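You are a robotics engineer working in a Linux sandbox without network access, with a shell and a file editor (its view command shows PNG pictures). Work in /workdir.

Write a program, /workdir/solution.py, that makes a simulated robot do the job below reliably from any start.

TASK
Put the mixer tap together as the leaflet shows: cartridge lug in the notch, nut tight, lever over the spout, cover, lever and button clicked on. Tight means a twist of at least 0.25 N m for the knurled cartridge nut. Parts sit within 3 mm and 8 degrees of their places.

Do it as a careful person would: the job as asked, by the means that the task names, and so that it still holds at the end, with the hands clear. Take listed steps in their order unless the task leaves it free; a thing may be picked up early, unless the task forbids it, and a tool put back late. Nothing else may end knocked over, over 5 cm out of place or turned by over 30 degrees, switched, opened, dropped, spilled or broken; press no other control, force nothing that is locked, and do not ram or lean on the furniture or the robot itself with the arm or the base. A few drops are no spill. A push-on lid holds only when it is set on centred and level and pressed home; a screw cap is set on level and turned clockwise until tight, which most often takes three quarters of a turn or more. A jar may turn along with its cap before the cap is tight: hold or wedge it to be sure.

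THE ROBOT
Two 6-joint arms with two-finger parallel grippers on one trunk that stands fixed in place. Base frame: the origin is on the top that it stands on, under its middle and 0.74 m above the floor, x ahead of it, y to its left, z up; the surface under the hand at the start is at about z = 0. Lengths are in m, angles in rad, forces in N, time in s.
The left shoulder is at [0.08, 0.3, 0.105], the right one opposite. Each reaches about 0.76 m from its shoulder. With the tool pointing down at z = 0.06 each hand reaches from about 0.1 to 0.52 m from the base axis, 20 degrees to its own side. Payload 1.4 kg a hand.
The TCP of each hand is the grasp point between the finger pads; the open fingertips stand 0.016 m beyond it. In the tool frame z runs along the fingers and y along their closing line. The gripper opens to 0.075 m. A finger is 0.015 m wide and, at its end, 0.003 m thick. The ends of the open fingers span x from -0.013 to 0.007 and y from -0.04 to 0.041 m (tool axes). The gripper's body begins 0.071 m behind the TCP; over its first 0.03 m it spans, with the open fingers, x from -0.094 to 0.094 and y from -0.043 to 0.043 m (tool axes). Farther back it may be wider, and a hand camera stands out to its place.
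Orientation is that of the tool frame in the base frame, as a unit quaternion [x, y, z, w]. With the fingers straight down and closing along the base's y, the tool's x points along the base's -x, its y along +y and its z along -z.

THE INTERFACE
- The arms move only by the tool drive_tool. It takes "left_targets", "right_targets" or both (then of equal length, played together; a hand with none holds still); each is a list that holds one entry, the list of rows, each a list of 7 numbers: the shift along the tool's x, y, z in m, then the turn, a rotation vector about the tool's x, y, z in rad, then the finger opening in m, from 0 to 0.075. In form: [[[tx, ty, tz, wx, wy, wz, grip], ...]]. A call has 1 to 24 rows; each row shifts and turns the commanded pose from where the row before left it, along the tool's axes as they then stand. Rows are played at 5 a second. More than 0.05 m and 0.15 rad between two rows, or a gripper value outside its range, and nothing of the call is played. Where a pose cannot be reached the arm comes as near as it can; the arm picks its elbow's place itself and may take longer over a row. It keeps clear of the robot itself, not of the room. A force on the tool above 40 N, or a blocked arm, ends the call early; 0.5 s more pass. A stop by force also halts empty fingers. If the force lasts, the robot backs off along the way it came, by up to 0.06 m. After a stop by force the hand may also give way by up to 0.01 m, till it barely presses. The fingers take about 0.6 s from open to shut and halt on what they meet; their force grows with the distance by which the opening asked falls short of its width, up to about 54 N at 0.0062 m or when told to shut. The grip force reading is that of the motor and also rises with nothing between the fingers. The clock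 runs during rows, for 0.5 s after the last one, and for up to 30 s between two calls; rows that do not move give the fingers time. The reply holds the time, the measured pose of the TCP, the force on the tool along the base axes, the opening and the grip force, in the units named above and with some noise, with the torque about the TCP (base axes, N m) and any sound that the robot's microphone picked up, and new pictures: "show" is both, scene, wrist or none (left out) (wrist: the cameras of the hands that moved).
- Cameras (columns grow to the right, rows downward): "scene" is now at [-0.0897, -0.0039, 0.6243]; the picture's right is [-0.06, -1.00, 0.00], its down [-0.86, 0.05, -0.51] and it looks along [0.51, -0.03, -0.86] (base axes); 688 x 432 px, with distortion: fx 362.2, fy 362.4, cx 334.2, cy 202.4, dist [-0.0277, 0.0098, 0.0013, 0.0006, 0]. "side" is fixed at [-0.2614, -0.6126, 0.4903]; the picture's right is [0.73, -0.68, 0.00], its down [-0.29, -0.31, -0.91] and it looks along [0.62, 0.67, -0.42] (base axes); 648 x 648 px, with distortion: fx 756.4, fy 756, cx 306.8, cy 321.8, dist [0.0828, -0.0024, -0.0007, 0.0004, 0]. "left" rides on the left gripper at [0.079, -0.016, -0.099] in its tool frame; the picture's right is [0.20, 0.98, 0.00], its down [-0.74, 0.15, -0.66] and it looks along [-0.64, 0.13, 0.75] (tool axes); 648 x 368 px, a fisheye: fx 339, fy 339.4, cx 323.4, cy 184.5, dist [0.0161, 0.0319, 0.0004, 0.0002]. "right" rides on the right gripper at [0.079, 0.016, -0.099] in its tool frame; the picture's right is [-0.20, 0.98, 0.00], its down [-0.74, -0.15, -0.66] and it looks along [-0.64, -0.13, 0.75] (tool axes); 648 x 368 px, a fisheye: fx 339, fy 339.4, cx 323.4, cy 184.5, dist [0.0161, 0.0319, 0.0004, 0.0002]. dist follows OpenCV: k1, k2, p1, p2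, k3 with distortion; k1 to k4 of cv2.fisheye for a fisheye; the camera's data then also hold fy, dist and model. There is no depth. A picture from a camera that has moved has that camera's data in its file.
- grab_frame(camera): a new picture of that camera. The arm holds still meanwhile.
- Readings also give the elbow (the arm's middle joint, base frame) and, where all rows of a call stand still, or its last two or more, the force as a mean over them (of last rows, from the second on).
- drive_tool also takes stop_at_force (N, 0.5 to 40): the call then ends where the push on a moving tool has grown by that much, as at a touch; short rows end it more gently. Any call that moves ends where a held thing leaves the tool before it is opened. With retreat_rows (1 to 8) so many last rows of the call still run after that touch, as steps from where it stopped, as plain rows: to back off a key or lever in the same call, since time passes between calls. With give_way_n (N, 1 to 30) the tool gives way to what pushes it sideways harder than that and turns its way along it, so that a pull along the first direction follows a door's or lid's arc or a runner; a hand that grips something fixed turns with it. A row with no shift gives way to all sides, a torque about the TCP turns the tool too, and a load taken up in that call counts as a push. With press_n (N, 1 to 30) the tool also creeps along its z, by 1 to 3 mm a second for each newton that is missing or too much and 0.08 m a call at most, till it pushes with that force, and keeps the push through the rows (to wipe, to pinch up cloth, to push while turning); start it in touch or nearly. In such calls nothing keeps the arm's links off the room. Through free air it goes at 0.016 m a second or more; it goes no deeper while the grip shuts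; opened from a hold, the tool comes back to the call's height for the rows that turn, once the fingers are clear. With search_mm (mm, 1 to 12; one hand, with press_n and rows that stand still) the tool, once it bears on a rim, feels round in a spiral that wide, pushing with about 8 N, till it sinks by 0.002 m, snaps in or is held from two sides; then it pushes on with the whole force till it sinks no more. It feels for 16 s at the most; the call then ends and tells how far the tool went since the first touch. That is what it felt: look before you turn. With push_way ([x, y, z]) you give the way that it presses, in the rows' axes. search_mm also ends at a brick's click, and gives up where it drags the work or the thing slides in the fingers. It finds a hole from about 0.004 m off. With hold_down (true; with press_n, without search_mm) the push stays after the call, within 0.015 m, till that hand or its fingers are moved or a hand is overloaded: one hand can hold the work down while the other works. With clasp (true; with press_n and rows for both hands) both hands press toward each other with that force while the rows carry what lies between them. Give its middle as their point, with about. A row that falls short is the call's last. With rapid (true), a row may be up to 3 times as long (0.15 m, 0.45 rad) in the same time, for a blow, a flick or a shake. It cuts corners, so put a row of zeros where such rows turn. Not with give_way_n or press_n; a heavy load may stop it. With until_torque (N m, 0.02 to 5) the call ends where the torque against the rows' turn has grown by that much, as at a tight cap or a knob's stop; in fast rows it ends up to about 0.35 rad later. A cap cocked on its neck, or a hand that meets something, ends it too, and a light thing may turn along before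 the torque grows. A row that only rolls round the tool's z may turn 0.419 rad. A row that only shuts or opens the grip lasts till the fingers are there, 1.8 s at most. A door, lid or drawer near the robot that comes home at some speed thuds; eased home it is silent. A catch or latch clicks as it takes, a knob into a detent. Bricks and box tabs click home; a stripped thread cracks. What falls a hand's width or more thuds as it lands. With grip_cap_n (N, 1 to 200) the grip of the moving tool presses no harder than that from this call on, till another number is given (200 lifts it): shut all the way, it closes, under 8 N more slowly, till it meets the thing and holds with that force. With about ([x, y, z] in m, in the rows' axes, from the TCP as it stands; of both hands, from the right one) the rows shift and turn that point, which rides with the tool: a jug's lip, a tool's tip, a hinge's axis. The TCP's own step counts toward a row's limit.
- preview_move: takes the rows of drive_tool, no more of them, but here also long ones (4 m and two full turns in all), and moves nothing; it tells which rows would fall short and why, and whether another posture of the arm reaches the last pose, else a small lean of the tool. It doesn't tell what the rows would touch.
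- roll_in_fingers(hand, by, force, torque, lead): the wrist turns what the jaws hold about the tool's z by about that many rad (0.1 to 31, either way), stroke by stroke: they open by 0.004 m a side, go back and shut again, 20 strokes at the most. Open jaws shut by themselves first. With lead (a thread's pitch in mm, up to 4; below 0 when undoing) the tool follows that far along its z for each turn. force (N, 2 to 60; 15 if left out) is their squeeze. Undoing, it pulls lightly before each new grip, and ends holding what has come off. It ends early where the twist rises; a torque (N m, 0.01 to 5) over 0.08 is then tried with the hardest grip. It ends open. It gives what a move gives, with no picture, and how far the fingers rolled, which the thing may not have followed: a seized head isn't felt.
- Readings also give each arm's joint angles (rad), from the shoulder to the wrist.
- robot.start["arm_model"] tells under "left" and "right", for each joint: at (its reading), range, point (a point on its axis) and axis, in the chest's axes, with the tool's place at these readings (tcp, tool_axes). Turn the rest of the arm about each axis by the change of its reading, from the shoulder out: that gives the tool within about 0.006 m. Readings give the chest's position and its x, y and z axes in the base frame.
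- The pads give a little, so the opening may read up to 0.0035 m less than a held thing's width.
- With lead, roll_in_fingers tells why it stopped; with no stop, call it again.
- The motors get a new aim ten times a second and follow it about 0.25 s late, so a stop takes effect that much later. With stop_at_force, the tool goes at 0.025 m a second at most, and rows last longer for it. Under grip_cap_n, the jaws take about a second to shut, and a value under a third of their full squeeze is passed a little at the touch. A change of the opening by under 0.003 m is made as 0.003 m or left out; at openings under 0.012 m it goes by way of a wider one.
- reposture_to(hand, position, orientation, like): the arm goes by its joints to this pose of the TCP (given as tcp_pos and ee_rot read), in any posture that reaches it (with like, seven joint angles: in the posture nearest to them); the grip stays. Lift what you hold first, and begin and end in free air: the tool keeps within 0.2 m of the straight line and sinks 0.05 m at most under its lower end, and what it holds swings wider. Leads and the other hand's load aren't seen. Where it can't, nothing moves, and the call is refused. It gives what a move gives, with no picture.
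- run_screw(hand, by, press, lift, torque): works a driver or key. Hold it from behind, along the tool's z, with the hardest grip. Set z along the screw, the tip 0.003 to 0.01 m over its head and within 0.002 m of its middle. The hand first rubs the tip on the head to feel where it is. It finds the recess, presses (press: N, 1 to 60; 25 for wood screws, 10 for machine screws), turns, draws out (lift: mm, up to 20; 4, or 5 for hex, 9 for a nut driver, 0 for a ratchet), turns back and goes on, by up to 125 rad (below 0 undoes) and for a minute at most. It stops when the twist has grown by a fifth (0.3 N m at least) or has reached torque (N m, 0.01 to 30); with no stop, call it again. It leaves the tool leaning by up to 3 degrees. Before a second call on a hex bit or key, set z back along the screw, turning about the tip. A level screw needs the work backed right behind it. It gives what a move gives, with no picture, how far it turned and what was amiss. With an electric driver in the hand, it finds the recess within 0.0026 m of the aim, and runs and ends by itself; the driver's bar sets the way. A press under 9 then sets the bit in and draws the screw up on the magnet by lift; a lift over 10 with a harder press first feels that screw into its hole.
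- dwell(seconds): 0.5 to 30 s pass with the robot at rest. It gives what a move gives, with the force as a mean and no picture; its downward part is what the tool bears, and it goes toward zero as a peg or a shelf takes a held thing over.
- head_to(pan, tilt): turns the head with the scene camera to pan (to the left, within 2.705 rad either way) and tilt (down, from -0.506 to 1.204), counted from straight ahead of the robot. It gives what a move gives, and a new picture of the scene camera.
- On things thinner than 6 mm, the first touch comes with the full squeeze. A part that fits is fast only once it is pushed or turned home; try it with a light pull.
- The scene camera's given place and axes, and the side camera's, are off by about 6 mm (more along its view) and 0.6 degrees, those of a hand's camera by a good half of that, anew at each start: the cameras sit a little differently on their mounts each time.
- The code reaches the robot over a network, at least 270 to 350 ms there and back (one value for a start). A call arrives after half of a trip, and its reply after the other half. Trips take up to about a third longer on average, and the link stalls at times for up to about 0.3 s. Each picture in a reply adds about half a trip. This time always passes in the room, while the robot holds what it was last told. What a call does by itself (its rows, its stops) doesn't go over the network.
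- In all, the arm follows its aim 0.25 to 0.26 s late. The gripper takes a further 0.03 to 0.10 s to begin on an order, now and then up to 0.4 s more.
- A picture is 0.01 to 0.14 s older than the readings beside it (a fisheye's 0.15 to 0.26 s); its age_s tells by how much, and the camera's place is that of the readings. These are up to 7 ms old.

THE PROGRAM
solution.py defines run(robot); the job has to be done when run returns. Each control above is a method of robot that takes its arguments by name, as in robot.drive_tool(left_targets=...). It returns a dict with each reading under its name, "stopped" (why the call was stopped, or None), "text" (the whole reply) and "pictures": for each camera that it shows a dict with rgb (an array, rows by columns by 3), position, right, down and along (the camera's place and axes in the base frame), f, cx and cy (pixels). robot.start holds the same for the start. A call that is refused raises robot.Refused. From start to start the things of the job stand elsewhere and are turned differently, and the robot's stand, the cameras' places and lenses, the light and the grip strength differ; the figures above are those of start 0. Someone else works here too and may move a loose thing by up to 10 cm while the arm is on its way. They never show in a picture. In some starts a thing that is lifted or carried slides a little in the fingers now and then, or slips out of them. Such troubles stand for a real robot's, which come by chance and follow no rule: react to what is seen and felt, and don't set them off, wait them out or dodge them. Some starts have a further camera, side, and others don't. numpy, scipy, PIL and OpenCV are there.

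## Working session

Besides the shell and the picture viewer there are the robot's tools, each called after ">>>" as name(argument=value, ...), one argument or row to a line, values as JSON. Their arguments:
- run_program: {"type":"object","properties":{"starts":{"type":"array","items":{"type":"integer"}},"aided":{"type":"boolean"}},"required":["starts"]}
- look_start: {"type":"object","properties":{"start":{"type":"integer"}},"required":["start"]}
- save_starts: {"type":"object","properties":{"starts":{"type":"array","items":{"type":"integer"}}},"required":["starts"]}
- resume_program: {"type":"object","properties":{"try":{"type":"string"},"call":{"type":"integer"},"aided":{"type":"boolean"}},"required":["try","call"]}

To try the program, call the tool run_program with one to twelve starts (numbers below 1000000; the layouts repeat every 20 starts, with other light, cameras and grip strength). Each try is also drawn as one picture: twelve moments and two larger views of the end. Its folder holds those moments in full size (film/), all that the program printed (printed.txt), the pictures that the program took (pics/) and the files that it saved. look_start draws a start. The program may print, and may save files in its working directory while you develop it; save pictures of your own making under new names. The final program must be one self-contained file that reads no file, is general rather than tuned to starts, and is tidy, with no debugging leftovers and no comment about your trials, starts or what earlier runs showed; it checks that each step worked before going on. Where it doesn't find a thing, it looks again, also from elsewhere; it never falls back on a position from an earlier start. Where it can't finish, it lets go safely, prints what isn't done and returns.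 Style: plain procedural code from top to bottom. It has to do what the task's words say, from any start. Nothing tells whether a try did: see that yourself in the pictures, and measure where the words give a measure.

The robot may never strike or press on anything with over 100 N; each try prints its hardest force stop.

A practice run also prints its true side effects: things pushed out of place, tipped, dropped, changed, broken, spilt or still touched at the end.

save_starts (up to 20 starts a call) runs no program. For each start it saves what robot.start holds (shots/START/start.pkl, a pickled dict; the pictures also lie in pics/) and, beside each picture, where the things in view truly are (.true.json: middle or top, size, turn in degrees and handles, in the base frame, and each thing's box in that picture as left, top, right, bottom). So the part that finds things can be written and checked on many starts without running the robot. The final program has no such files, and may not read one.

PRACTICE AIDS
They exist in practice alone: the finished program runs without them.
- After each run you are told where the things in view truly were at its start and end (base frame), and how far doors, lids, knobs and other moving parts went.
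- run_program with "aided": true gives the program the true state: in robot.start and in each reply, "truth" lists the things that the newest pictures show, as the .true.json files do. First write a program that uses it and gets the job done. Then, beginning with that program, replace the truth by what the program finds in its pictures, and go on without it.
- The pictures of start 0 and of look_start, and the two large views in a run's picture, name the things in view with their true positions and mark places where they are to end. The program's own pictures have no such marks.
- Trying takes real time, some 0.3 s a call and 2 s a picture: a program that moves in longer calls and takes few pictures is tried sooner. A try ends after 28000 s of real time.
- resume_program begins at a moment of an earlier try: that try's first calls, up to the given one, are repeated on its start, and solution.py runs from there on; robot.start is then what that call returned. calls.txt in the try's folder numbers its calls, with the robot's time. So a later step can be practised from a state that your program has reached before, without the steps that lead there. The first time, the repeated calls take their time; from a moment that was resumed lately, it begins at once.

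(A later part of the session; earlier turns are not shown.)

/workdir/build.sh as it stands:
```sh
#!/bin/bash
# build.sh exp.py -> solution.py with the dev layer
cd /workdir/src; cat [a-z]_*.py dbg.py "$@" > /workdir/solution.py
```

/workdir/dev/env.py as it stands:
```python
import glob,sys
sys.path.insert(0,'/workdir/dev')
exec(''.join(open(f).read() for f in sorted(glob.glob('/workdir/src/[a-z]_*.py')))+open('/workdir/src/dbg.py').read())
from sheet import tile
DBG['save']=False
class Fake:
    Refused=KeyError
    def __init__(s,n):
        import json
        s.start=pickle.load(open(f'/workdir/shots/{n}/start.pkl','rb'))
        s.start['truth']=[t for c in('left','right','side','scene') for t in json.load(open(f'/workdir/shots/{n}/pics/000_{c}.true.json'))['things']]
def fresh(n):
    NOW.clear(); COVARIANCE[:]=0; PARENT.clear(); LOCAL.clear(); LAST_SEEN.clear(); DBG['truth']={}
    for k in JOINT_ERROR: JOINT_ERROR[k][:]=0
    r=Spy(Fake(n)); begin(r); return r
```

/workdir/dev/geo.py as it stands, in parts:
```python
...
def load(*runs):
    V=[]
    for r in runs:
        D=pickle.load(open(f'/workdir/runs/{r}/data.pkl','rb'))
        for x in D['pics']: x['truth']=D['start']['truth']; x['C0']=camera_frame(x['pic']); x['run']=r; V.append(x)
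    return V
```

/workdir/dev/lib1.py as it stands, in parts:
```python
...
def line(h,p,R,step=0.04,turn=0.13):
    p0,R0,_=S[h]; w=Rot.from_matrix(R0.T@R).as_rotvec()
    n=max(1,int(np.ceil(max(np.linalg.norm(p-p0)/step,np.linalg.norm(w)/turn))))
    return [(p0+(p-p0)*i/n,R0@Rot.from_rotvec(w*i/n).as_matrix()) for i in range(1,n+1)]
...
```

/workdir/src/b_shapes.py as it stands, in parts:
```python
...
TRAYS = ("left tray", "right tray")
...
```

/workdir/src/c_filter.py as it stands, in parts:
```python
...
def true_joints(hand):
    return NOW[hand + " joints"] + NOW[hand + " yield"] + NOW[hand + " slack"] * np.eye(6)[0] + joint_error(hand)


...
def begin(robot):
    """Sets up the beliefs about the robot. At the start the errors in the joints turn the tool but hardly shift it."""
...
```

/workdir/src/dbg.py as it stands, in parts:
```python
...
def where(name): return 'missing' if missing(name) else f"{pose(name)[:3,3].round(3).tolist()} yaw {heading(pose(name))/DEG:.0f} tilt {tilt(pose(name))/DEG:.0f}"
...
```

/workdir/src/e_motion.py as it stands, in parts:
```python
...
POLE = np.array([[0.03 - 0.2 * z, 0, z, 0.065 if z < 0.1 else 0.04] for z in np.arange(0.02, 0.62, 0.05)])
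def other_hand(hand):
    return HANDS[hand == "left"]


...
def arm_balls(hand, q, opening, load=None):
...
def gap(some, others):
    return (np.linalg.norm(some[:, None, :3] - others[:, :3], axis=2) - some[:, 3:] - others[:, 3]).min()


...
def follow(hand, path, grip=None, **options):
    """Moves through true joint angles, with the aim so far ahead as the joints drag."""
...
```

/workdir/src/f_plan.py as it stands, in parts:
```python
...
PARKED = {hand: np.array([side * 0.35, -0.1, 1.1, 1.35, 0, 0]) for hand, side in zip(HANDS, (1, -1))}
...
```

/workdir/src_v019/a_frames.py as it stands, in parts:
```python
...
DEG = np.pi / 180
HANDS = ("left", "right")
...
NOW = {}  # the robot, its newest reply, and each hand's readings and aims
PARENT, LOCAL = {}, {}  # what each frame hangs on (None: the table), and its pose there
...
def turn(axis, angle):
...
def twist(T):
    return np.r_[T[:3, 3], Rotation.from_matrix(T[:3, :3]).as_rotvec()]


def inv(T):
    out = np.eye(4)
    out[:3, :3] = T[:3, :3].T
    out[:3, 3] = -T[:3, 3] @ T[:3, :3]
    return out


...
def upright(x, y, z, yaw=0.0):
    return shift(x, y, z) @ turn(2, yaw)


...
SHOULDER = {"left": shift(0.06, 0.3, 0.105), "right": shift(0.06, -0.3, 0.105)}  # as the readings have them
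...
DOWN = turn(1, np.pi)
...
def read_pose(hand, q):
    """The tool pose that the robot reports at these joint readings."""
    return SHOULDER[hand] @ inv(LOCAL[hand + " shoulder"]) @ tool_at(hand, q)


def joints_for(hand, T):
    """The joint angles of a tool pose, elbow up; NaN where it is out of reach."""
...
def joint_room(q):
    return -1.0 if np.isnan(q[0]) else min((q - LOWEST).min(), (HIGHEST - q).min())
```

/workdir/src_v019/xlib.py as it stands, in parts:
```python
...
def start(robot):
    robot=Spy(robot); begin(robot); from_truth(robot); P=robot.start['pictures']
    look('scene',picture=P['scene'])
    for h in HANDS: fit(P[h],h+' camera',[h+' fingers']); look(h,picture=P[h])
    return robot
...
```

View /workdir/runs/023_start52/film.png

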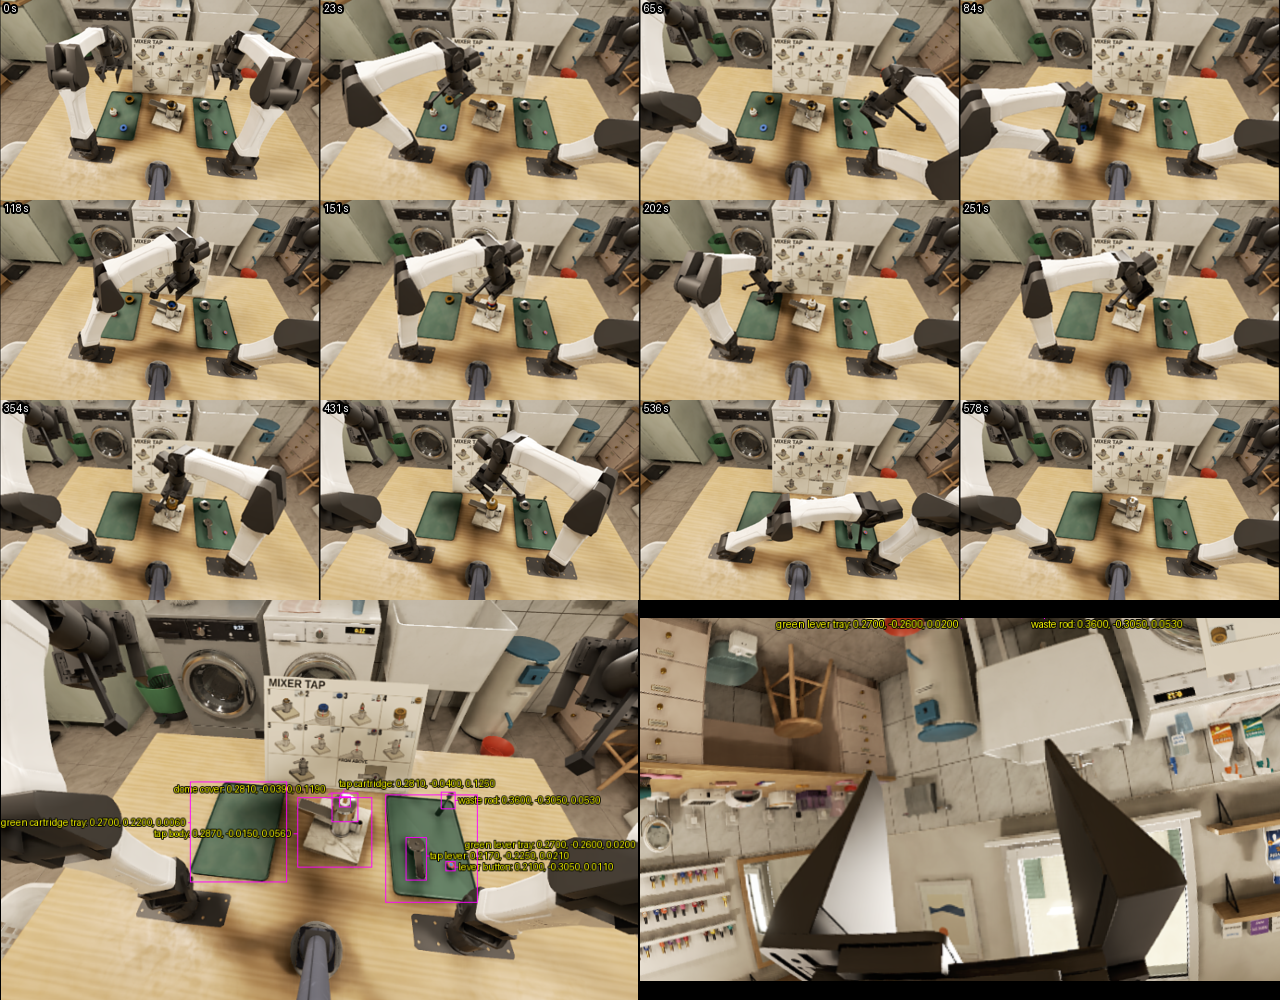

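```bash
cd /workdir && cat > src/x1.py <<'E'


def main(robot):
    begin(robot); out=[]; R=np.random.default_rng(int(abs(robot.start['left_tcp_pos'][0]*1e4+robot.start['right_tcp_pos'][2]*1e7)))
    for name in TRAYS: pass
    NOW['leaflet']=(1,0)
    for hand in HANDS: follow(hand,np.linspace(true_joints(hand),PARKED[hand],12)[1:])
    for hand in HANDS:
        s=1 if hand=='left' else -1
        mid=joints_for(hand,upright(0.33,s*0.1,0.17,-s*0.3)@turn(1,-0.5)@DOWN)
        follow(hand,np.linspace(true_joints(hand),mid,14)[1:])
        T0=read_pose(hand,NOW[hand+' aim']); n=0; o=other_hand(hand); O=arm_balls(o,true_joints(o),0.075)
        while n<450:
            T=upright(R.uniform(0.05,0.36),s*R.uniform(-0.3,0.55),R.uniform(0.008,0.06) if n%3 else R.uniform(0.06,0.17),R.uniform(-np.pi,np.pi))@turn(1,-R.uniform(-0.5,1.0))@DOWN
            q=joints_for(hand,T)
            if joint_room(q)<0.08: continue
            b=arm_balls(hand,q,0.06); g1,g2,g3=gap(b[14:],b[:6]),gap(b[2:],POLE),gap(b[2:],O)
            if (b[7:,2]-b[7:,3]).min()<-0.005 or min(g1,g2,g3)<0.01 or (b[14:,0]-b[14:,3]).min()>0.17: continue
            q1=q+[0,-0.1,-0.35,0.1,0,0]
            A,B=read_pose(hand,q1),read_pose(hand,q)
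            try: r=robot.r.preview_move(**{hand+'_targets':[[[*twist(inv(T0)@A).tolist(),0.06],[*twist(inv(A)@B).tolist(),0.06]]]})
            except robot.Refused as e: continue
            out.append((hand,q,g1,g2,g3,r['text'])); n+=1
        follow(hand,np.linspace(true_joints(hand),PARKED[hand],14)[1:])
    pickle.dump(out,open('prev.pkl','wb'))
E
./build.sh x1.py
```

```text
(no output)
```

>>> run_program(
  starts=[0,1,2,3],
  aided=true,
)

```text
start 0: the program ran to its end; ended at 363 s after 906 calls; force stops 0; side effects: none; picture: runs/024_start0/film.png
truly, at the start (base frame, m): tap body middle [0.25, -0.007, 0.056], turned -28.0 degrees; seal plate middle [0.185, 0.185, 0.011], turned -90.0 degrees; tap cartridge middle [0.26, 0.253, 0.034], turned -180.0 degrees; waste rod middle [0.36, -0.305, 0.053], turned -90.0 degrees; knurled cartridge nut middle [0.35, 0.19, 0.017], turned -90.0 degrees; dome cover middle [0.345, -0.22, 0.024], turned -90.0 degrees; tap lever middle [0.217, -0.225, 0.021], turned -90.0 degrees; lever button middle [0.21, -0.305, 0.011], turned -90.0 degrees; green lever tray middle [0.27, -0.26, 0.02], turned -90.0 degrees; green cartridge tray middle [0.27, 0.22, 0.006], turned -90.0 degrees; mixer tap leaflet middle [0.517, -0.02, 0.133], turned -90.0 degrees
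truly, at the end (base frame, m): tap body middle [0.25, -0.007, 0.056], turned -28.0 degrees; seal plate middle [0.185, 0.185, 0.011], turned -90.0 degrees; tap cartridge middle [0.26, 0.253, 0.034], turned -180.0 degrees; waste rod middle [0.36, -0.305, 0.053], turned -90.0 degrees; knurled cartridge nut middle [0.35, 0.19, 0.017], turned -90.0 degrees; dome cover middle [0.345, -0.22, 0.024], turned -90.0 degrees; tap lever middle [0.217, -0.225, 0.021], turned -90.0 degrees; lever button middle [0.21, -0.305, 0.011], turned -90.0 degrees; green lever tray middle [0.27, -0.26, 0.02], turned -90.0 degrees; green cartridge tray middle [0.27, 0.22, 0.006], turned -90.0 degrees
c6 == end: sim 363s real 332s cpu 4s pics 0

start 1: the program ran to its end; ended at 307 s after 906 calls; force stops 0; side effects: none; picture: runs/024_start1/film.png
truly, at the start (base frame, m): tap body middle [0.234, 0.001, 0.056], turned -71.0 degrees; seal plate middle [0.185, 0.185, 0.011], turned -90.0 degrees; tap cartridge middle [0.26, 0.253, 0.034], turned -180.0 degrees; waste rod middle [0.36, -0.305, 0.053], turned -90.0 degrees; knurled cartridge nut middle [0.35, 0.19, 0.017], turned -90.0 degrees; dome cover middle [0.345, -0.22, 0.024], turned -90.0 degrees; tap lever middle [0.217, -0.225, 0.021], turned -90.0 degrees; lever button middle [0.21, -0.305, 0.011], turned -90.0 degrees; green lever tray middle [0.27, -0.26, 0.02], turned -90.0 degrees; green cartridge tray middle [0.27, 0.22, 0.006], turned -90.0 degrees; mixer tap leaflet middle [0.517, -0.02, 0.133], turned -90.0 degrees
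truly, at the end (base frame, m): tap body middle [0.234, 0.001, 0.056], turned -71.0 degrees; seal plate middle [0.185, 0.185, 0.011], turned -90.0 degrees; tap cartridge middle [0.26, 0.253, 0.034], turned -180.0 degrees; waste rod middle [0.36, -0.305, 0.053], turned -90.0 degrees; knurled cartridge nut middle [0.35, 0.19, 0.017], turned -90.0 degrees; dome cover middle [0.345, -0.22, 0.024], turned -90.0 degrees; tap lever middle [0.217, -0.225, 0.021], turned -90.0 degrees; lever button middle [0.21, -0.305, 0.011], turned -90.0 degrees; green lever tray middle [0.27, -0.26, 0.02], turned -90.0 degrees; green cartridge tray middle [0.27, 0.22, 0.006], turned -90.0 degrees
c6 == end: sim 307s real 292s cpu 3s pics 0

start 2: the program ran to its end; ended at 316 s after 906 calls; force stops 0; side effects: none; picture: runs/024_start2/film.png
truly, at the start (base frame, m): tap body middle [0.286, -0.004, 0.056], turned -74.0 degrees; seal plate middle [0.235, 0.185, 0.011], turned -90.0 degrees; tap cartridge middle [0.31, 0.253, 0.034], turned -180.0 degrees; waste rod middle [0.41, -0.305, 0.053], turned -90.0 degrees; knurled cartridge nut middle [0.4, 0.19, 0.017], turned -90.0 degrees; dome cover middle [0.395, -0.22, 0.024], turned -90.0 degrees; tap lever middle [0.267, -0.225, 0.021], turned -90.0 degrees; lever button middle [0.26, -0.305, 0.011], turned -90.0 degrees; green lever tray middle [0.32, -0.26, 0.02], turned -90.0 degrees; green cartridge tray middle [0.32, 0.22, 0.006], turned -90.0 degrees; mixer tap leaflet middle [0.572, -0.006, 0.133], turned -90.0 degrees; blue bulb tray middle [0.52, -0.524, -0.184], turned -90.0 degrees
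truly, at the end (base frame, m): tap body middle [0.286, -0.004, 0.056], turned -74.0 degrees; seal plate middle [0.235, 0.185, 0.011], turned -90.0 degrees; tap cartridge middle [0.31, 0.253, 0.034], turned -180.0 degrees; waste rod middle [0.41, -0.305, 0.053], turned -90.0 degrees; knurled cartridge nut middle [0.4, 0.19, 0.017], turned -90.0 degrees; dome cover middle [0.395, -0.22, 0.024], turned -90.0 degrees; tap lever middle [0.267, -0.225, 0.021], turned -90.0 degrees; lever button middle [0.26, -0.305, 0.011], turned -90.0 degrees; green cartridge tray middle [0.32, 0.22, 0.006], turned -90.0 degrees; green lever tray middle [0.32, -0.26, 0.02], turned -90.0 degrees
c6 == end: sim 316s real 297s cpu 4s pics 0

start 3: the program ran to its end; ended at 313 s after 906 calls; force stops 0; side effects: none; picture: runs/024_start3/film.png
truly, at the start (base frame, m): tap body middle [0.27, -0.02, 0.056], turned 105.0 degrees; seal plate middle [0.185, 0.185, 0.011], turned -90.0 degrees; tap cartridge middle [0.26, 0.253, 0.034], turned -180.0 degrees; waste rod middle [0.36, -0.305, 0.053], turned -90.0 degrees; knurled cartridge nut middle [0.35, 0.19, 0.017], turned -90.0 degrees; dome cover middle [0.345, -0.22, 0.024], turned -90.0 degrees; tap lever middle [0.217, -0.225, 0.021], turned -90.0 degrees; lever button middle [0.21, -0.305, 0.011], turned -90.0 degrees; green lever tray middle [0.27, -0.26, 0.02], turned -90.0 degrees; green cartridge tray middle [0.27, 0.22, 0.006], turned -90.0 degrees; mixer tap leaflet middle [0.517, -0.02, 0.133], turned -90.0 degrees
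truly, at the end (base frame, m): tap body middle [0.27, -0.02, 0.056], turned 105.0 degrees; seal plate middle [0.185, 0.185, 0.011], turned -90.0 degrees; tap cartridge middle [0.26, 0.253, 0.034], turned -180.0 degrees; waste rod middle [0.36, -0.305, 0.053], turned -90.0 degrees; knurled cartridge nut middle [0.35, 0.19, 0.017], turned -90.0 degrees; dome cover middle [0.345, -0.22, 0.024], turned -90.0 degrees; tap lever middle [0.217, -0.225, 0.021], turned -90.0 degrees; lever button middle [0.21, -0.305, 0.011], turned -90.0 degrees; green lever tray middle [0.27, -0.26, 0.02], turned -90.0 degrees; green cartridge tray middle [0.27, 0.22, 0.006], turned -90.0 degrees
c6 == end: sim 313s real 299s cpu 3s pics 0
```

```bash
cd /workdir && cat > dev/t3.py <<'E'
exec(open("/workdir/dev/env.py").read())
import collections,re
fresh(0)
for h in HANDS: LOCAL[h+' shoulder']=SHOULDER[h]
d=sum((pickle.load(open(f,'rb')) for f in sorted(glob.glob('/workdir/runs/024_start*/prev.pkl'))),[])
def kind(t):
    if 'every row' in t: return 'ok'
    if 'row 1:' in t: return 'path'
    return 'body' if "robot's body" in t else 'other' if 'other arm' in t else 'joint'
print(collections.Counter(kind(x[-1]) for x in d))
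B=np.array([arm_balls(h,q,0.06) for h,q,*_ in d]); K=np.array([kind(x[-1]) for x in d]); G=np.array([x[2:5] for x in d])
np.savez('/workdir/dev/guard.npz',B=B,K=K,G=G,hand=[x[0] for x in d],q=[x[1] for x in d])
im=np.full((900,1400,3),255,np.uint8)
for b,k,g in zip(B,K,G):
    if k in('ok','body','other') and g.min()>0.025:
        c={'ok':(0,160,0),'body':(0,0,255),'other':(255,0,0)}[k]; p=b[16]
        if p[2]<0.09: cv2.circle(im,(int(700-p[1]*1100),int(420-p[0]*1500)),3,c,-1)
        if abs(p[1])<0.3: cv2.circle(im,(int(300+p[0]*2500),int(890-p[2]*1800)),3,c,-1)
cv2.line(im,(0,420),(1400,420),(0,0,0)); cv2.line(im,(0,270),(1400,270),(200,200,200)); cv2.line(im,(700,0),(700,500),(0,0,0))
for x in(0,0.1,0.2): cv2.line(im,(int(300+x*2500),520),(int(300+x*2500),900),(200,200,200))
for z in(0,0.05,0.1): cv2.line(im,(0,int(890-z*1800)),(1400,int(890-z*1800)),(200,200,200))
cv2.imwrite('/workdir/pics/m.png',im)
E
python3 dev/t3.py
```

```text
Counter({'ok': 3318, 'body': 144, 'path': 136, 'other': 2})
```

View /workdir/pics/m.png

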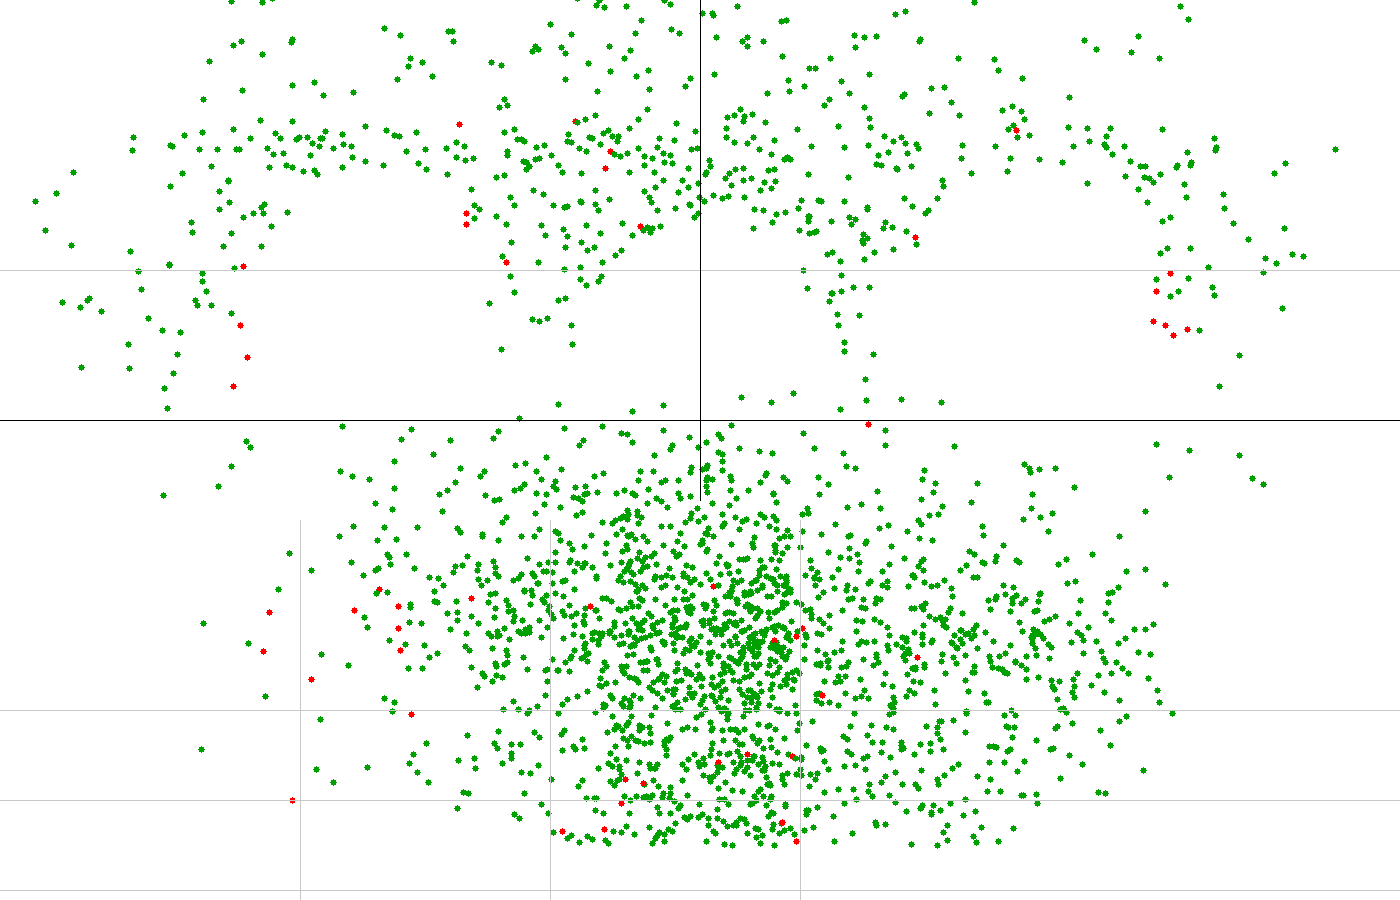

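```bash
cd /workdir && cat > dev/t4.py <<'E'
exec(open("/workdir/dev/env.py").read())
z=np.load('/workdir/dev/guard.npz'); B,K,G,H,Q=z['B'],z['K'],z['G'],z['hand'],z['q']
def near(A,B):
    D=np.linalg.norm(A[:,None,:3]-B[:,:3],axis=2)-A[:,3:]-B[:,3]; i,j=np.unravel_index(D.argmin(),D.shape); return round(D.min()*1000),int(i),int(j)
rows=[]
for b,k,g,h,q in zip(B,K,G,H,Q):
    if k in('body','other') and g.min()>0.022:
        s=1 if h=='left' else -1
        rows.append((q[0]*s,f"{k} {h[0]} {(q*[s,1,1,1,s,s]/DEG).round(0)} self {near(b[14:],b[:6])} pole {near(b,POLE)} oth {g[2]*1000:.0f} cam {(b[16,:3]*[1,s,1]).round(2)} tip {(b[24,:3]*[1,s,1]).round(2)}"))
for _,r in sorted(rows): print(r)
ok=(K=='ok'); s=np.where(H=='left',1,-1)
print('ok with q0<-70,q1>40',((Q[:,0]*s<-70*DEG)&(Q[:,1]>40*DEG)&ok).sum())
E
python3 dev/t4.py
```

```text
body l [-120.  -14.  146.   57.   23.  -65.] self (37, 25, 1) pole (28, 31, 1) oth 328 cam [0.12 0.14 0.16] tip [0.09 0.11 0.03]
body l [-115.  -29.  148.   60.   34.   89.] self (24, 16, 1) pole (39, 38, 1) oth 323 cam [-0.06  0.2   0.07] tip [0.07 0.18 0.02]
body r [-97. -21. 147.  64.  42. 104.] self (29, 25, 1) pole (42, 14, 3) oth 320 cam [-0.    0.15  0.05] tip [0.13 0.13 0.02]
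body r [ -91.  -22.  151.   46.   16. -104.] self (41, 18, 0) pole (26, 41, 1) oth 308 cam [0.19 0.11 0.14] tip [0.16 0.15 0.01]
body r [-86. -19. 146.  56.  14. -78.] self (42, 17, 1) pole (31, 41, 1) oth 303 cam [0.2  0.17 0.15] tip [0.15 0.19 0.02]
body l [-86.  46.  65.  70.  46.  92.] self (220, 4, 5) pole (37, 7, 6) oth 25 cam [ 0.06 -0.16  0.05] tip [ 0.19 -0.12  0.02]
body r [-84.  -4. 138.  67.  18. -40.] self (28, 16, 1) pole (29, 14, 1) oth 273 cam [0.17 0.22 0.17] tip [0.13 0.23 0.04]
body l [-83.  27. 107.  -2.  18.  17.] self (256, 0, 5) pole (22, 16, 0) oth 27 cam [ 0.09 -0.09  0.03] tip [ 0.19 -0.19  0.02]
body l [ -83.   41.   77.   61.   10. -102.] self (232, 1, 5) pole (47, 41, 1) oth 51 cam [ 0.25 -0.15  0.13] tip [ 0.19 -0.17  0.01]
body r [-82. -23. 143.  61.   3. -76.] self (34, 16, 1) pole (31, 41, 1) oth 314 cam [0.2  0.19 0.14] tip [0.12 0.19 0.03]
body l [-82.  44.  68.  37.  43.  48.] self (271, 1, 5) pole (56, 7, 6) oth 24 cam [ 0.11 -0.18  0.06] tip [ 0.24 -0.2   0.05]
body l [-81.  48.  60.  64.   8.  48.] self (215, 2, 5) pole (32, 16, 1) oth 30 cam [ 0.04 -0.12  0.1 ] tip [ 0.14 -0.14  0.  ]
body r [-81.  25. 103.  12. -11. -11.] self (259, 0, 5) pole (29, 16, 0) oth 31 cam [ 0.13 -0.05  0.05] tip [ 0.08 -0.18  0.02]
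body l [-81. -29. 138.  65.   5.  49.] self (30, 16, 1) pole (53, 38, 1) oth 315 cam [-0.01  0.21  0.15] tip [0.08 0.19 0.06]
body r [-79.  53.  57.  81.  41. 106.] self (201, 27, 5) pole (55, 7, 5) oth 46 cam [ 0.11 -0.18  0.03] tip [ 0.24 -0.15  0.  ]
body r [-79.  61.  37.  46.  28.  35.] self (274, 2, 5) pole (48, 6, 4) oth 28 cam [ 0.13 -0.21  0.06] tip [ 0.22 -0.31  0.04]
body r [-79.  35.  82.  38. -21. -35.] self (257, 2, 5) pole (77, 9, 5) oth 29 cam [ 0.18 -0.08  0.08] tip [ 0.09 -0.18  0.03]
body r [-78.  27.  92.  41. -47. -61.] self (244, 1, 5) pole (38, 30, 1) oth 46 cam [ 0.17 -0.09  0.07] tip [ 0.04 -0.13  0.06]
body r [-77. -16. 143.  61.   6. -44.] self (23, 16, 1) pole (60, 17, 1) oth 303 cam [0.17 0.25 0.14] tip [0.11 0.22 0.02]
body l [-77.  40.  77.  64. -21.  87.] self (224, 1, 5) pole (34, 30, 1) oth 51 cam [ 0.02 -0.15  0.16] tip [ 0.05 -0.11  0.02]
body r [-77. -26. 141.  64.   9.  84.] self (32, 25, 1) pole (51, 30, 1) oth 330 cam [-0.01  0.14  0.13] tip [0.08 0.12 0.04]
body l [-76.  40.  78.  60. -13. 100.] self (231, 1, 5) pole (52, 30, 1) oth 40 cam [ 0.04 -0.18  0.13] tip [ 0.07 -0.13  0.01]
body l [-76.  38.  80.  57. -22. 104.] self (234, 1, 5) pole (53, 30, 1) oth 42 cam [ 0.04 -0.18  0.16] tip [ 0.05 -0.14  0.03]
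body r [-75.  54.  59.  74. -28.  75.] self (213, 7, 5) pole (60, 37, 0) oth 32 cam [ 0.04 -0.16  0.15] tip [ 0.06 -0.19  0.01]
body r [-75.  42.  76.  68. -49. -98.] self (212, 4, 5) pole (33, 29, 1) oth 47 cam [ 0.2  -0.11  0.03] tip [ 0.06 -0.1   0.01]
body l [-73. -25. 147.  58.  -8. -88.] self (33, 26, 1) pole (37, 32, 1) oth 324 cam [0.21 0.19 0.11] tip [0.13 0.13 0.01]
body l [-72.  39.  82.  54. -28. 103.] self (237, 1, 5) pole (63, 30, 1) oth 43 cam [ 0.07 -0.18  0.16] tip [ 0.07 -0.14  0.03]
body l [-66.  -8. 133.  67.  -7.  30.] self (31, 2, 2) pole (46, 40, 1) oth 300 cam [0.03 0.19 0.17] tip [0.09 0.19 0.04]
body r [-66. -24. 146.  57.   4.  69.] self (30, 25, 1) pole (60, 30, 1) oth 338 cam [0.   0.15 0.12] tip [0.09 0.13 0.01]
body l [-61. -23. 147.  50. -23. -73.] self (50, 7, 1) pole (48, 32, 1) oth 304 cam [0.2  0.22 0.07] tip [0.13 0.12 0.01]
body r [-60. -45. 166.   5. -17. -11.] self (35, 2, 0) pole (37, 24, 0) oth 297 cam [0.12 0.2  0.03] tip [0.11 0.06 0.04]
body r [ -59.  -18.  150.   63.  -43. -111.] self (23, 16, 0) pole (43, 41, 1) oth 334 cam [0.17 0.19 0.03] tip [0.03 0.18 0.01]
body r [-54. -36. 157.  18.  -8.  -8.] self (24, 2, 0) pole (80, 31, 1) oth 305 cam [0.13 0.22 0.06] tip [0.16 0.08 0.03]
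body l [-51. -49. 160.  17. -28. -19.] self (34, 2, 0) pole (58, 34, 1) oth 315 cam [0.14 0.21 0.06] tip [0.18 0.08 0.06]
body l [-38. -25. 147.  61.  -9.  81.] self (23, 17, 1) pole (64, 16, 1) oth 335 cam [0.08 0.12 0.15] tip [0.1  0.18 0.03]
body r [-26. -29. 154.  51. -41. -83.] self (26, 8, 1) pole (114, 32, 1) oth 378 cam [0.19 0.29 0.04] tip [0.12 0.18 0.01]
body l [  40.  -32.  154.   51.   27. -108.] self (25, 3, 1) pole (137, 6, 6) oth 435 cam [0.1  0.51 0.18] tip [0.13 0.51 0.04]
body r [ 49. -23. 147.  61.  15. -71.] self (23, 16, 1) pole (157, 6, 6) oth 444 cam [0.03 0.46 0.16] tip [0.06 0.42 0.03]
body r [ 51.  -7. 137.  68.  22. -48.] self (36, 16, 1) pole (177, 0, 0) oth 493 cam [0.04 0.45 0.18] tip [0.06 0.42 0.05]
body l [ 55. -33. 154.  25. -23. -30.] self (39, 2, 0) pole (112, 6, 6) oth 407 cam [0.1  0.41 0.06] tip [0.22 0.49 0.03]
body r [ 63. -34. 160.  23. -40. -47.] self (47, 2, 0) pole (106, 6, 6) oth 398 cam [0.1  0.43 0.03] tip [0.23 0.41 0.02]
body l [ 63. -24. 147.  58.  -1. -92.] self (32, 26, 1) pole (145, 6, 6) oth 428 cam [0.02 0.49 0.12] tip [0.11 0.48 0.01]
body r [ 63.  -0. 129.  73.  13. -28.] self (37, 2, 2) pole (177, 0, 0) oth 513 cam [0.04 0.42 0.19] tip [0.08 0.41 0.05]
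body r [ 67. -41. 158.  22. -27. -28.] self (33, 2, 0) pole (76, 6, 6) oth 368 cam [0.09 0.41 0.06] tip [0.22 0.45 0.04]
body l [ 69. -33. 149.  56.  26.  72.] self (23, 16, 1) pole (106, 6, 6) oth 393 cam [0.17 0.37 0.08] tip [0.06 0.42 0.02]
body r [ 71. -42. 155.  34. -32. -40.] self (30, 2, 0) pole (72, 6, 5) oth 362 cam [0.07 0.41 0.06] tip [0.2  0.43 0.04]
body l [ 72. -12. 149.  57. -23.  60.] self (23, 16, 1) pole (177, 0, 0) oth 468 cam [0.21 0.35 0.15] tip [0.17 0.34 0.02]
body l [ 73.  -5. 143.  58. -14.  41.] self (29, 14, 0) pole (177, 0, 0) oth 501 cam [0.18 0.35 0.14] tip [0.13 0.37 0.01]
body l [ 75. -16. 144.  53.   1. -56.] self (47, 25, 1) pole (177, 6, 6) oth 451 cam [-0.01  0.43  0.12] tip [0.05 0.49 0.01]
body l [ 78. -22. 144.  58. -10. -89.] self (42, 26, 1) pole (151, 6, 6) oth 427 cam [-0.01  0.48  0.11] tip [0.09 0.49 0.01]
body l [ 79. -21. 136.  65.   1. -51.] self (40, 25, 1) pole (157, 6, 6) oth 431 cam [-0.02  0.41  0.16] tip [0.04 0.48 0.05]
body l [ 81. -31. 149.  58. -29. -83.] self (22, 25, 1) pole (116, 6, 6) oth 393 cam [0.01 0.44 0.07] tip [0.13 0.46 0.02]
body l [ 81. -27. 152.  20.  -6. -11.] self (35, 2, 0) pole (132, 6, 6) oth 408 cam [0.06 0.42 0.06] tip [0.08 0.55 0.02]
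body r [ 81. -34. 154.  19. -29. -30.] self (59, 2, 0) pole (104, 6, 6) oth 382 cam [0.06 0.44 0.06] tip [0.18 0.51 0.05]
body r [ 81. -22. 148.  57.  -9.  70.] self (25, 25, 1) pole (154, 6, 6) oth 428 cam [0.2  0.39 0.13] tip [0.16 0.44 0.01]
body r [ 82. -32. 155.  16.  -9. -12.] self (40, 2, 0) pole (111, 6, 6) oth 388 cam [0.06 0.42 0.06] tip [0.14 0.53 0.03]
body l [ 85. -43. 156.  40. -42. -54.] self (29, 2, 0) pole (74, 6, 5) oth 348 cam [0.04 0.41 0.05] tip [0.16 0.49 0.04]
body l [ 85. -27. 146.  57.  -9. -66.] self (27, 25, 1) pole (132, 6, 6) oth 405 cam [-0.03  0.41  0.11] tip [0.05 0.47 0.02]
body r [ 86. -39. 163.   7. -23. -20.] self (45, 2, 0) pole (91, 6, 6) oth 363 cam [0.06 0.43 0.04] tip [0.16 0.53 0.03]
body l [ 94. -29. 157.  15. -20. -27.] self (44, 2, 0) pole (133, 6, 6) oth 399 cam [0.02 0.42 0.04] tip [0.06 0.55 0.01]
body l [ 95. -24. 146.  55.   4.  50.] self (29, 16, 1) pole (151, 6, 6) oth 417 cam [0.14 0.39 0.11] tip [0.05 0.41 0.01]
body r [ 103.  -21.  139.   73.  -28. -112.] self (29, 17, 1) pole (169, 6, 6) oth 433 cam [-0.05  0.46  0.1 ] tip [0.07 0.42 0.04]
body l [106. -12. 135.  64.  -6.  43.] self (49, 16, 1) pole (177, 0, 0) oth 470 cam [0.12 0.42 0.16] tip [0.05 0.42 0.04]
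body l [111. -10. 144.  58. -13.  48.] self (29, 16, 1) pole (177, 0, 0) oth 479 cam [0.13 0.42 0.14] tip [0.08 0.4  0.01]
body r [113.  -6. 141.  61. -16.  45.] self (33, 25, 1) pole (177, 0, 0) oth 494 cam [0.12 0.42 0.15] tip [0.1  0.46 0.02]
ok with q0<-70,q1>40 146
```

```bash
cd /workdir && cat > dev/t4.py <<'E'
exec(open("/workdir/dev/env.py").read())
z=np.load('/workdir/dev/guard.npz'); B,K,G,H,Q=z['B'],z['K'],z['G'],z['hand'],z['q']
keep=(G.min(1)>0.02)&((K=='ok')|(K=='body')); B,K,G=B[keep][:,14:],K[keep],G[keep]; bad=K=='body'
print(len(B),bad.sum())
res=[]
for x0 in (0.04,0.05,0.06,0.07,0.08):
  for L in (0.04,0.06,0.08,0.1):
    for z0 in (-0.02,0,0.015,0.03,0.045):
        dy=(np.abs(np.abs(B[...,1])-0.3)-L).clip(min=0); g=(np.sqrt((B[...,0]-x0)**2+dy**2+(B[...,2]-z0)**2)-B[...,3]).min(1)
        for r in np.arange(0.04,0.13,0.005):
            res.append((int((bad&(g>r)).sum())*15+int((~bad&(g<=r)).sum()),x0,L,z0,round(r,3),int((bad&(g>r)).sum()),int((~bad&(g<=r)).sum())))
for r in sorted(res)[:12]: print(r)
_,x0,L,z0,r,*_=sorted(res)[0]
dy=(np.abs(np.abs(B[...,1])-0.3)-L).clip(min=0); D=(np.sqrt((B[...,0]-x0)**2+dy**2+(B[...,2]-z0)**2)-B[...,3]); g=D.min(1)
for i in np.flatnonzero(bad&(g>r-0.012)): print(round(g[i]*1000),D[i].argmin()+14,B[i,D[i].argmin()].round(3).tolist(),(G[i]*1000).round())
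E
python3 dev/t4.py
```

```text
3087 78
(65, 0.07, 0.08, 0.045, np.float64(0.045), 0, 65)
(68, 0.07, 0.08, 0.03, np.float64(0.045), 2, 38)
(69, 0.07, 0.08, 0.015, np.float64(0.055), 0, 69)
(76, 0.07, 0.08, 0.03, np.float64(0.05), 0, 76)
(82, 0.05, 0.06, 0, np.float64(0.085), 0, 82)
(82, 0.06, 0.08, 0.015, np.float64(0.06), 1, 67)
(83, 0.05, 0.06, 0.03, np.float64(0.07), 2, 53)
(85, 0.06, 0.08, 0.03, np.float64(0.055), 1, 70)
(87, 0.06, 0.06, 0.03, np.float64(0.065), 2, 57)
(91, 0.04, 0.06, 0.015, np.float64(0.085), 0, 91)
(94, 0.04, 0.04, 0, np.float64(0.1), 2, 64)
(94, 0.04, 0.06, 0, np.float64(0.09), 1, 79)
38 37 [0.115, -0.196, 0.055, 0.014] [256.  23.  27.]
34 27 [0.102, 0.191, 0.051, 0.01] [ 23.  61. 335.]
35 16 [0.057, -0.161, 0.046, 0.026] [220.  33.  25.]
37 33 [0.065, 0.421, 0.051, 0.005] [ 40. 154. 431.]
37 16 [0.13, 0.212, 0.062, 0.026] [274.  45.  28.]
34 16 [0.129, -0.217, 0.056, 0.026] [ 24.  79. 305.]
36 28 [0.084, 0.178, 0.067, 0.014] [ 43.  22. 304.]
39 16 [0.022, 0.424, 0.04, 0.026] [ 44. 131. 399.]
45 36 [0.108, -0.182, 0.034, 0.01] [231.  52.  40.]
34 33 [0.097, -0.199, 0.028, 0.005] [237.  63.  43.]
40 26 [0.09, 0.175, 0.053, 0.01] [257.  72.  29.]
34 26 [0.082, 0.177, 0.043, 0.01] [259.  29.  31.]
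36 30 [0.066, -0.181, 0.079, 0.016] [ 40.  21. 301.]
39 34 [0.057, -0.18, 0.066, 0.008] [ 21.  38. 324.]
39 37 [0.097, 0.175, 0.054, 0.014] [ 50.  47. 304.]
34 24 [0.09, 0.187, 0.042, 0.005] [ 31.  45. 300.]
38 32 [0.099, -0.177, 0.065, 0.018] [232.  47.  51.]
43 16 [0.137, 0.212, 0.059, 0.026] [ 34.  58. 315.]
44 38 [0.086, 0.169, 0.072, 0.016] [212.  32.  47.]
39 28 [0.121, -0.204, 0.048, 0.014] [ 26. 113. 378.]
36 33 [0.069, 0.182, 0.06, 0.005] [244.  36.  46.]
34 26 [0.07, 0.182, 0.067, 0.01] [190.  38.  22.]
38 37 [0.07, -0.171, 0.063, 0.014] [ 46.  21. 304.]
41 24 [0.052, 0.422, 0.04, 0.005] [ 49. 202. 470.]
39 36 [0.072, -0.171, 0.048, 0.01] [224.  34.  51.]
40 16 [0.06, -0.443, 0.061, 0.026] [ 59. 102. 382.]
```

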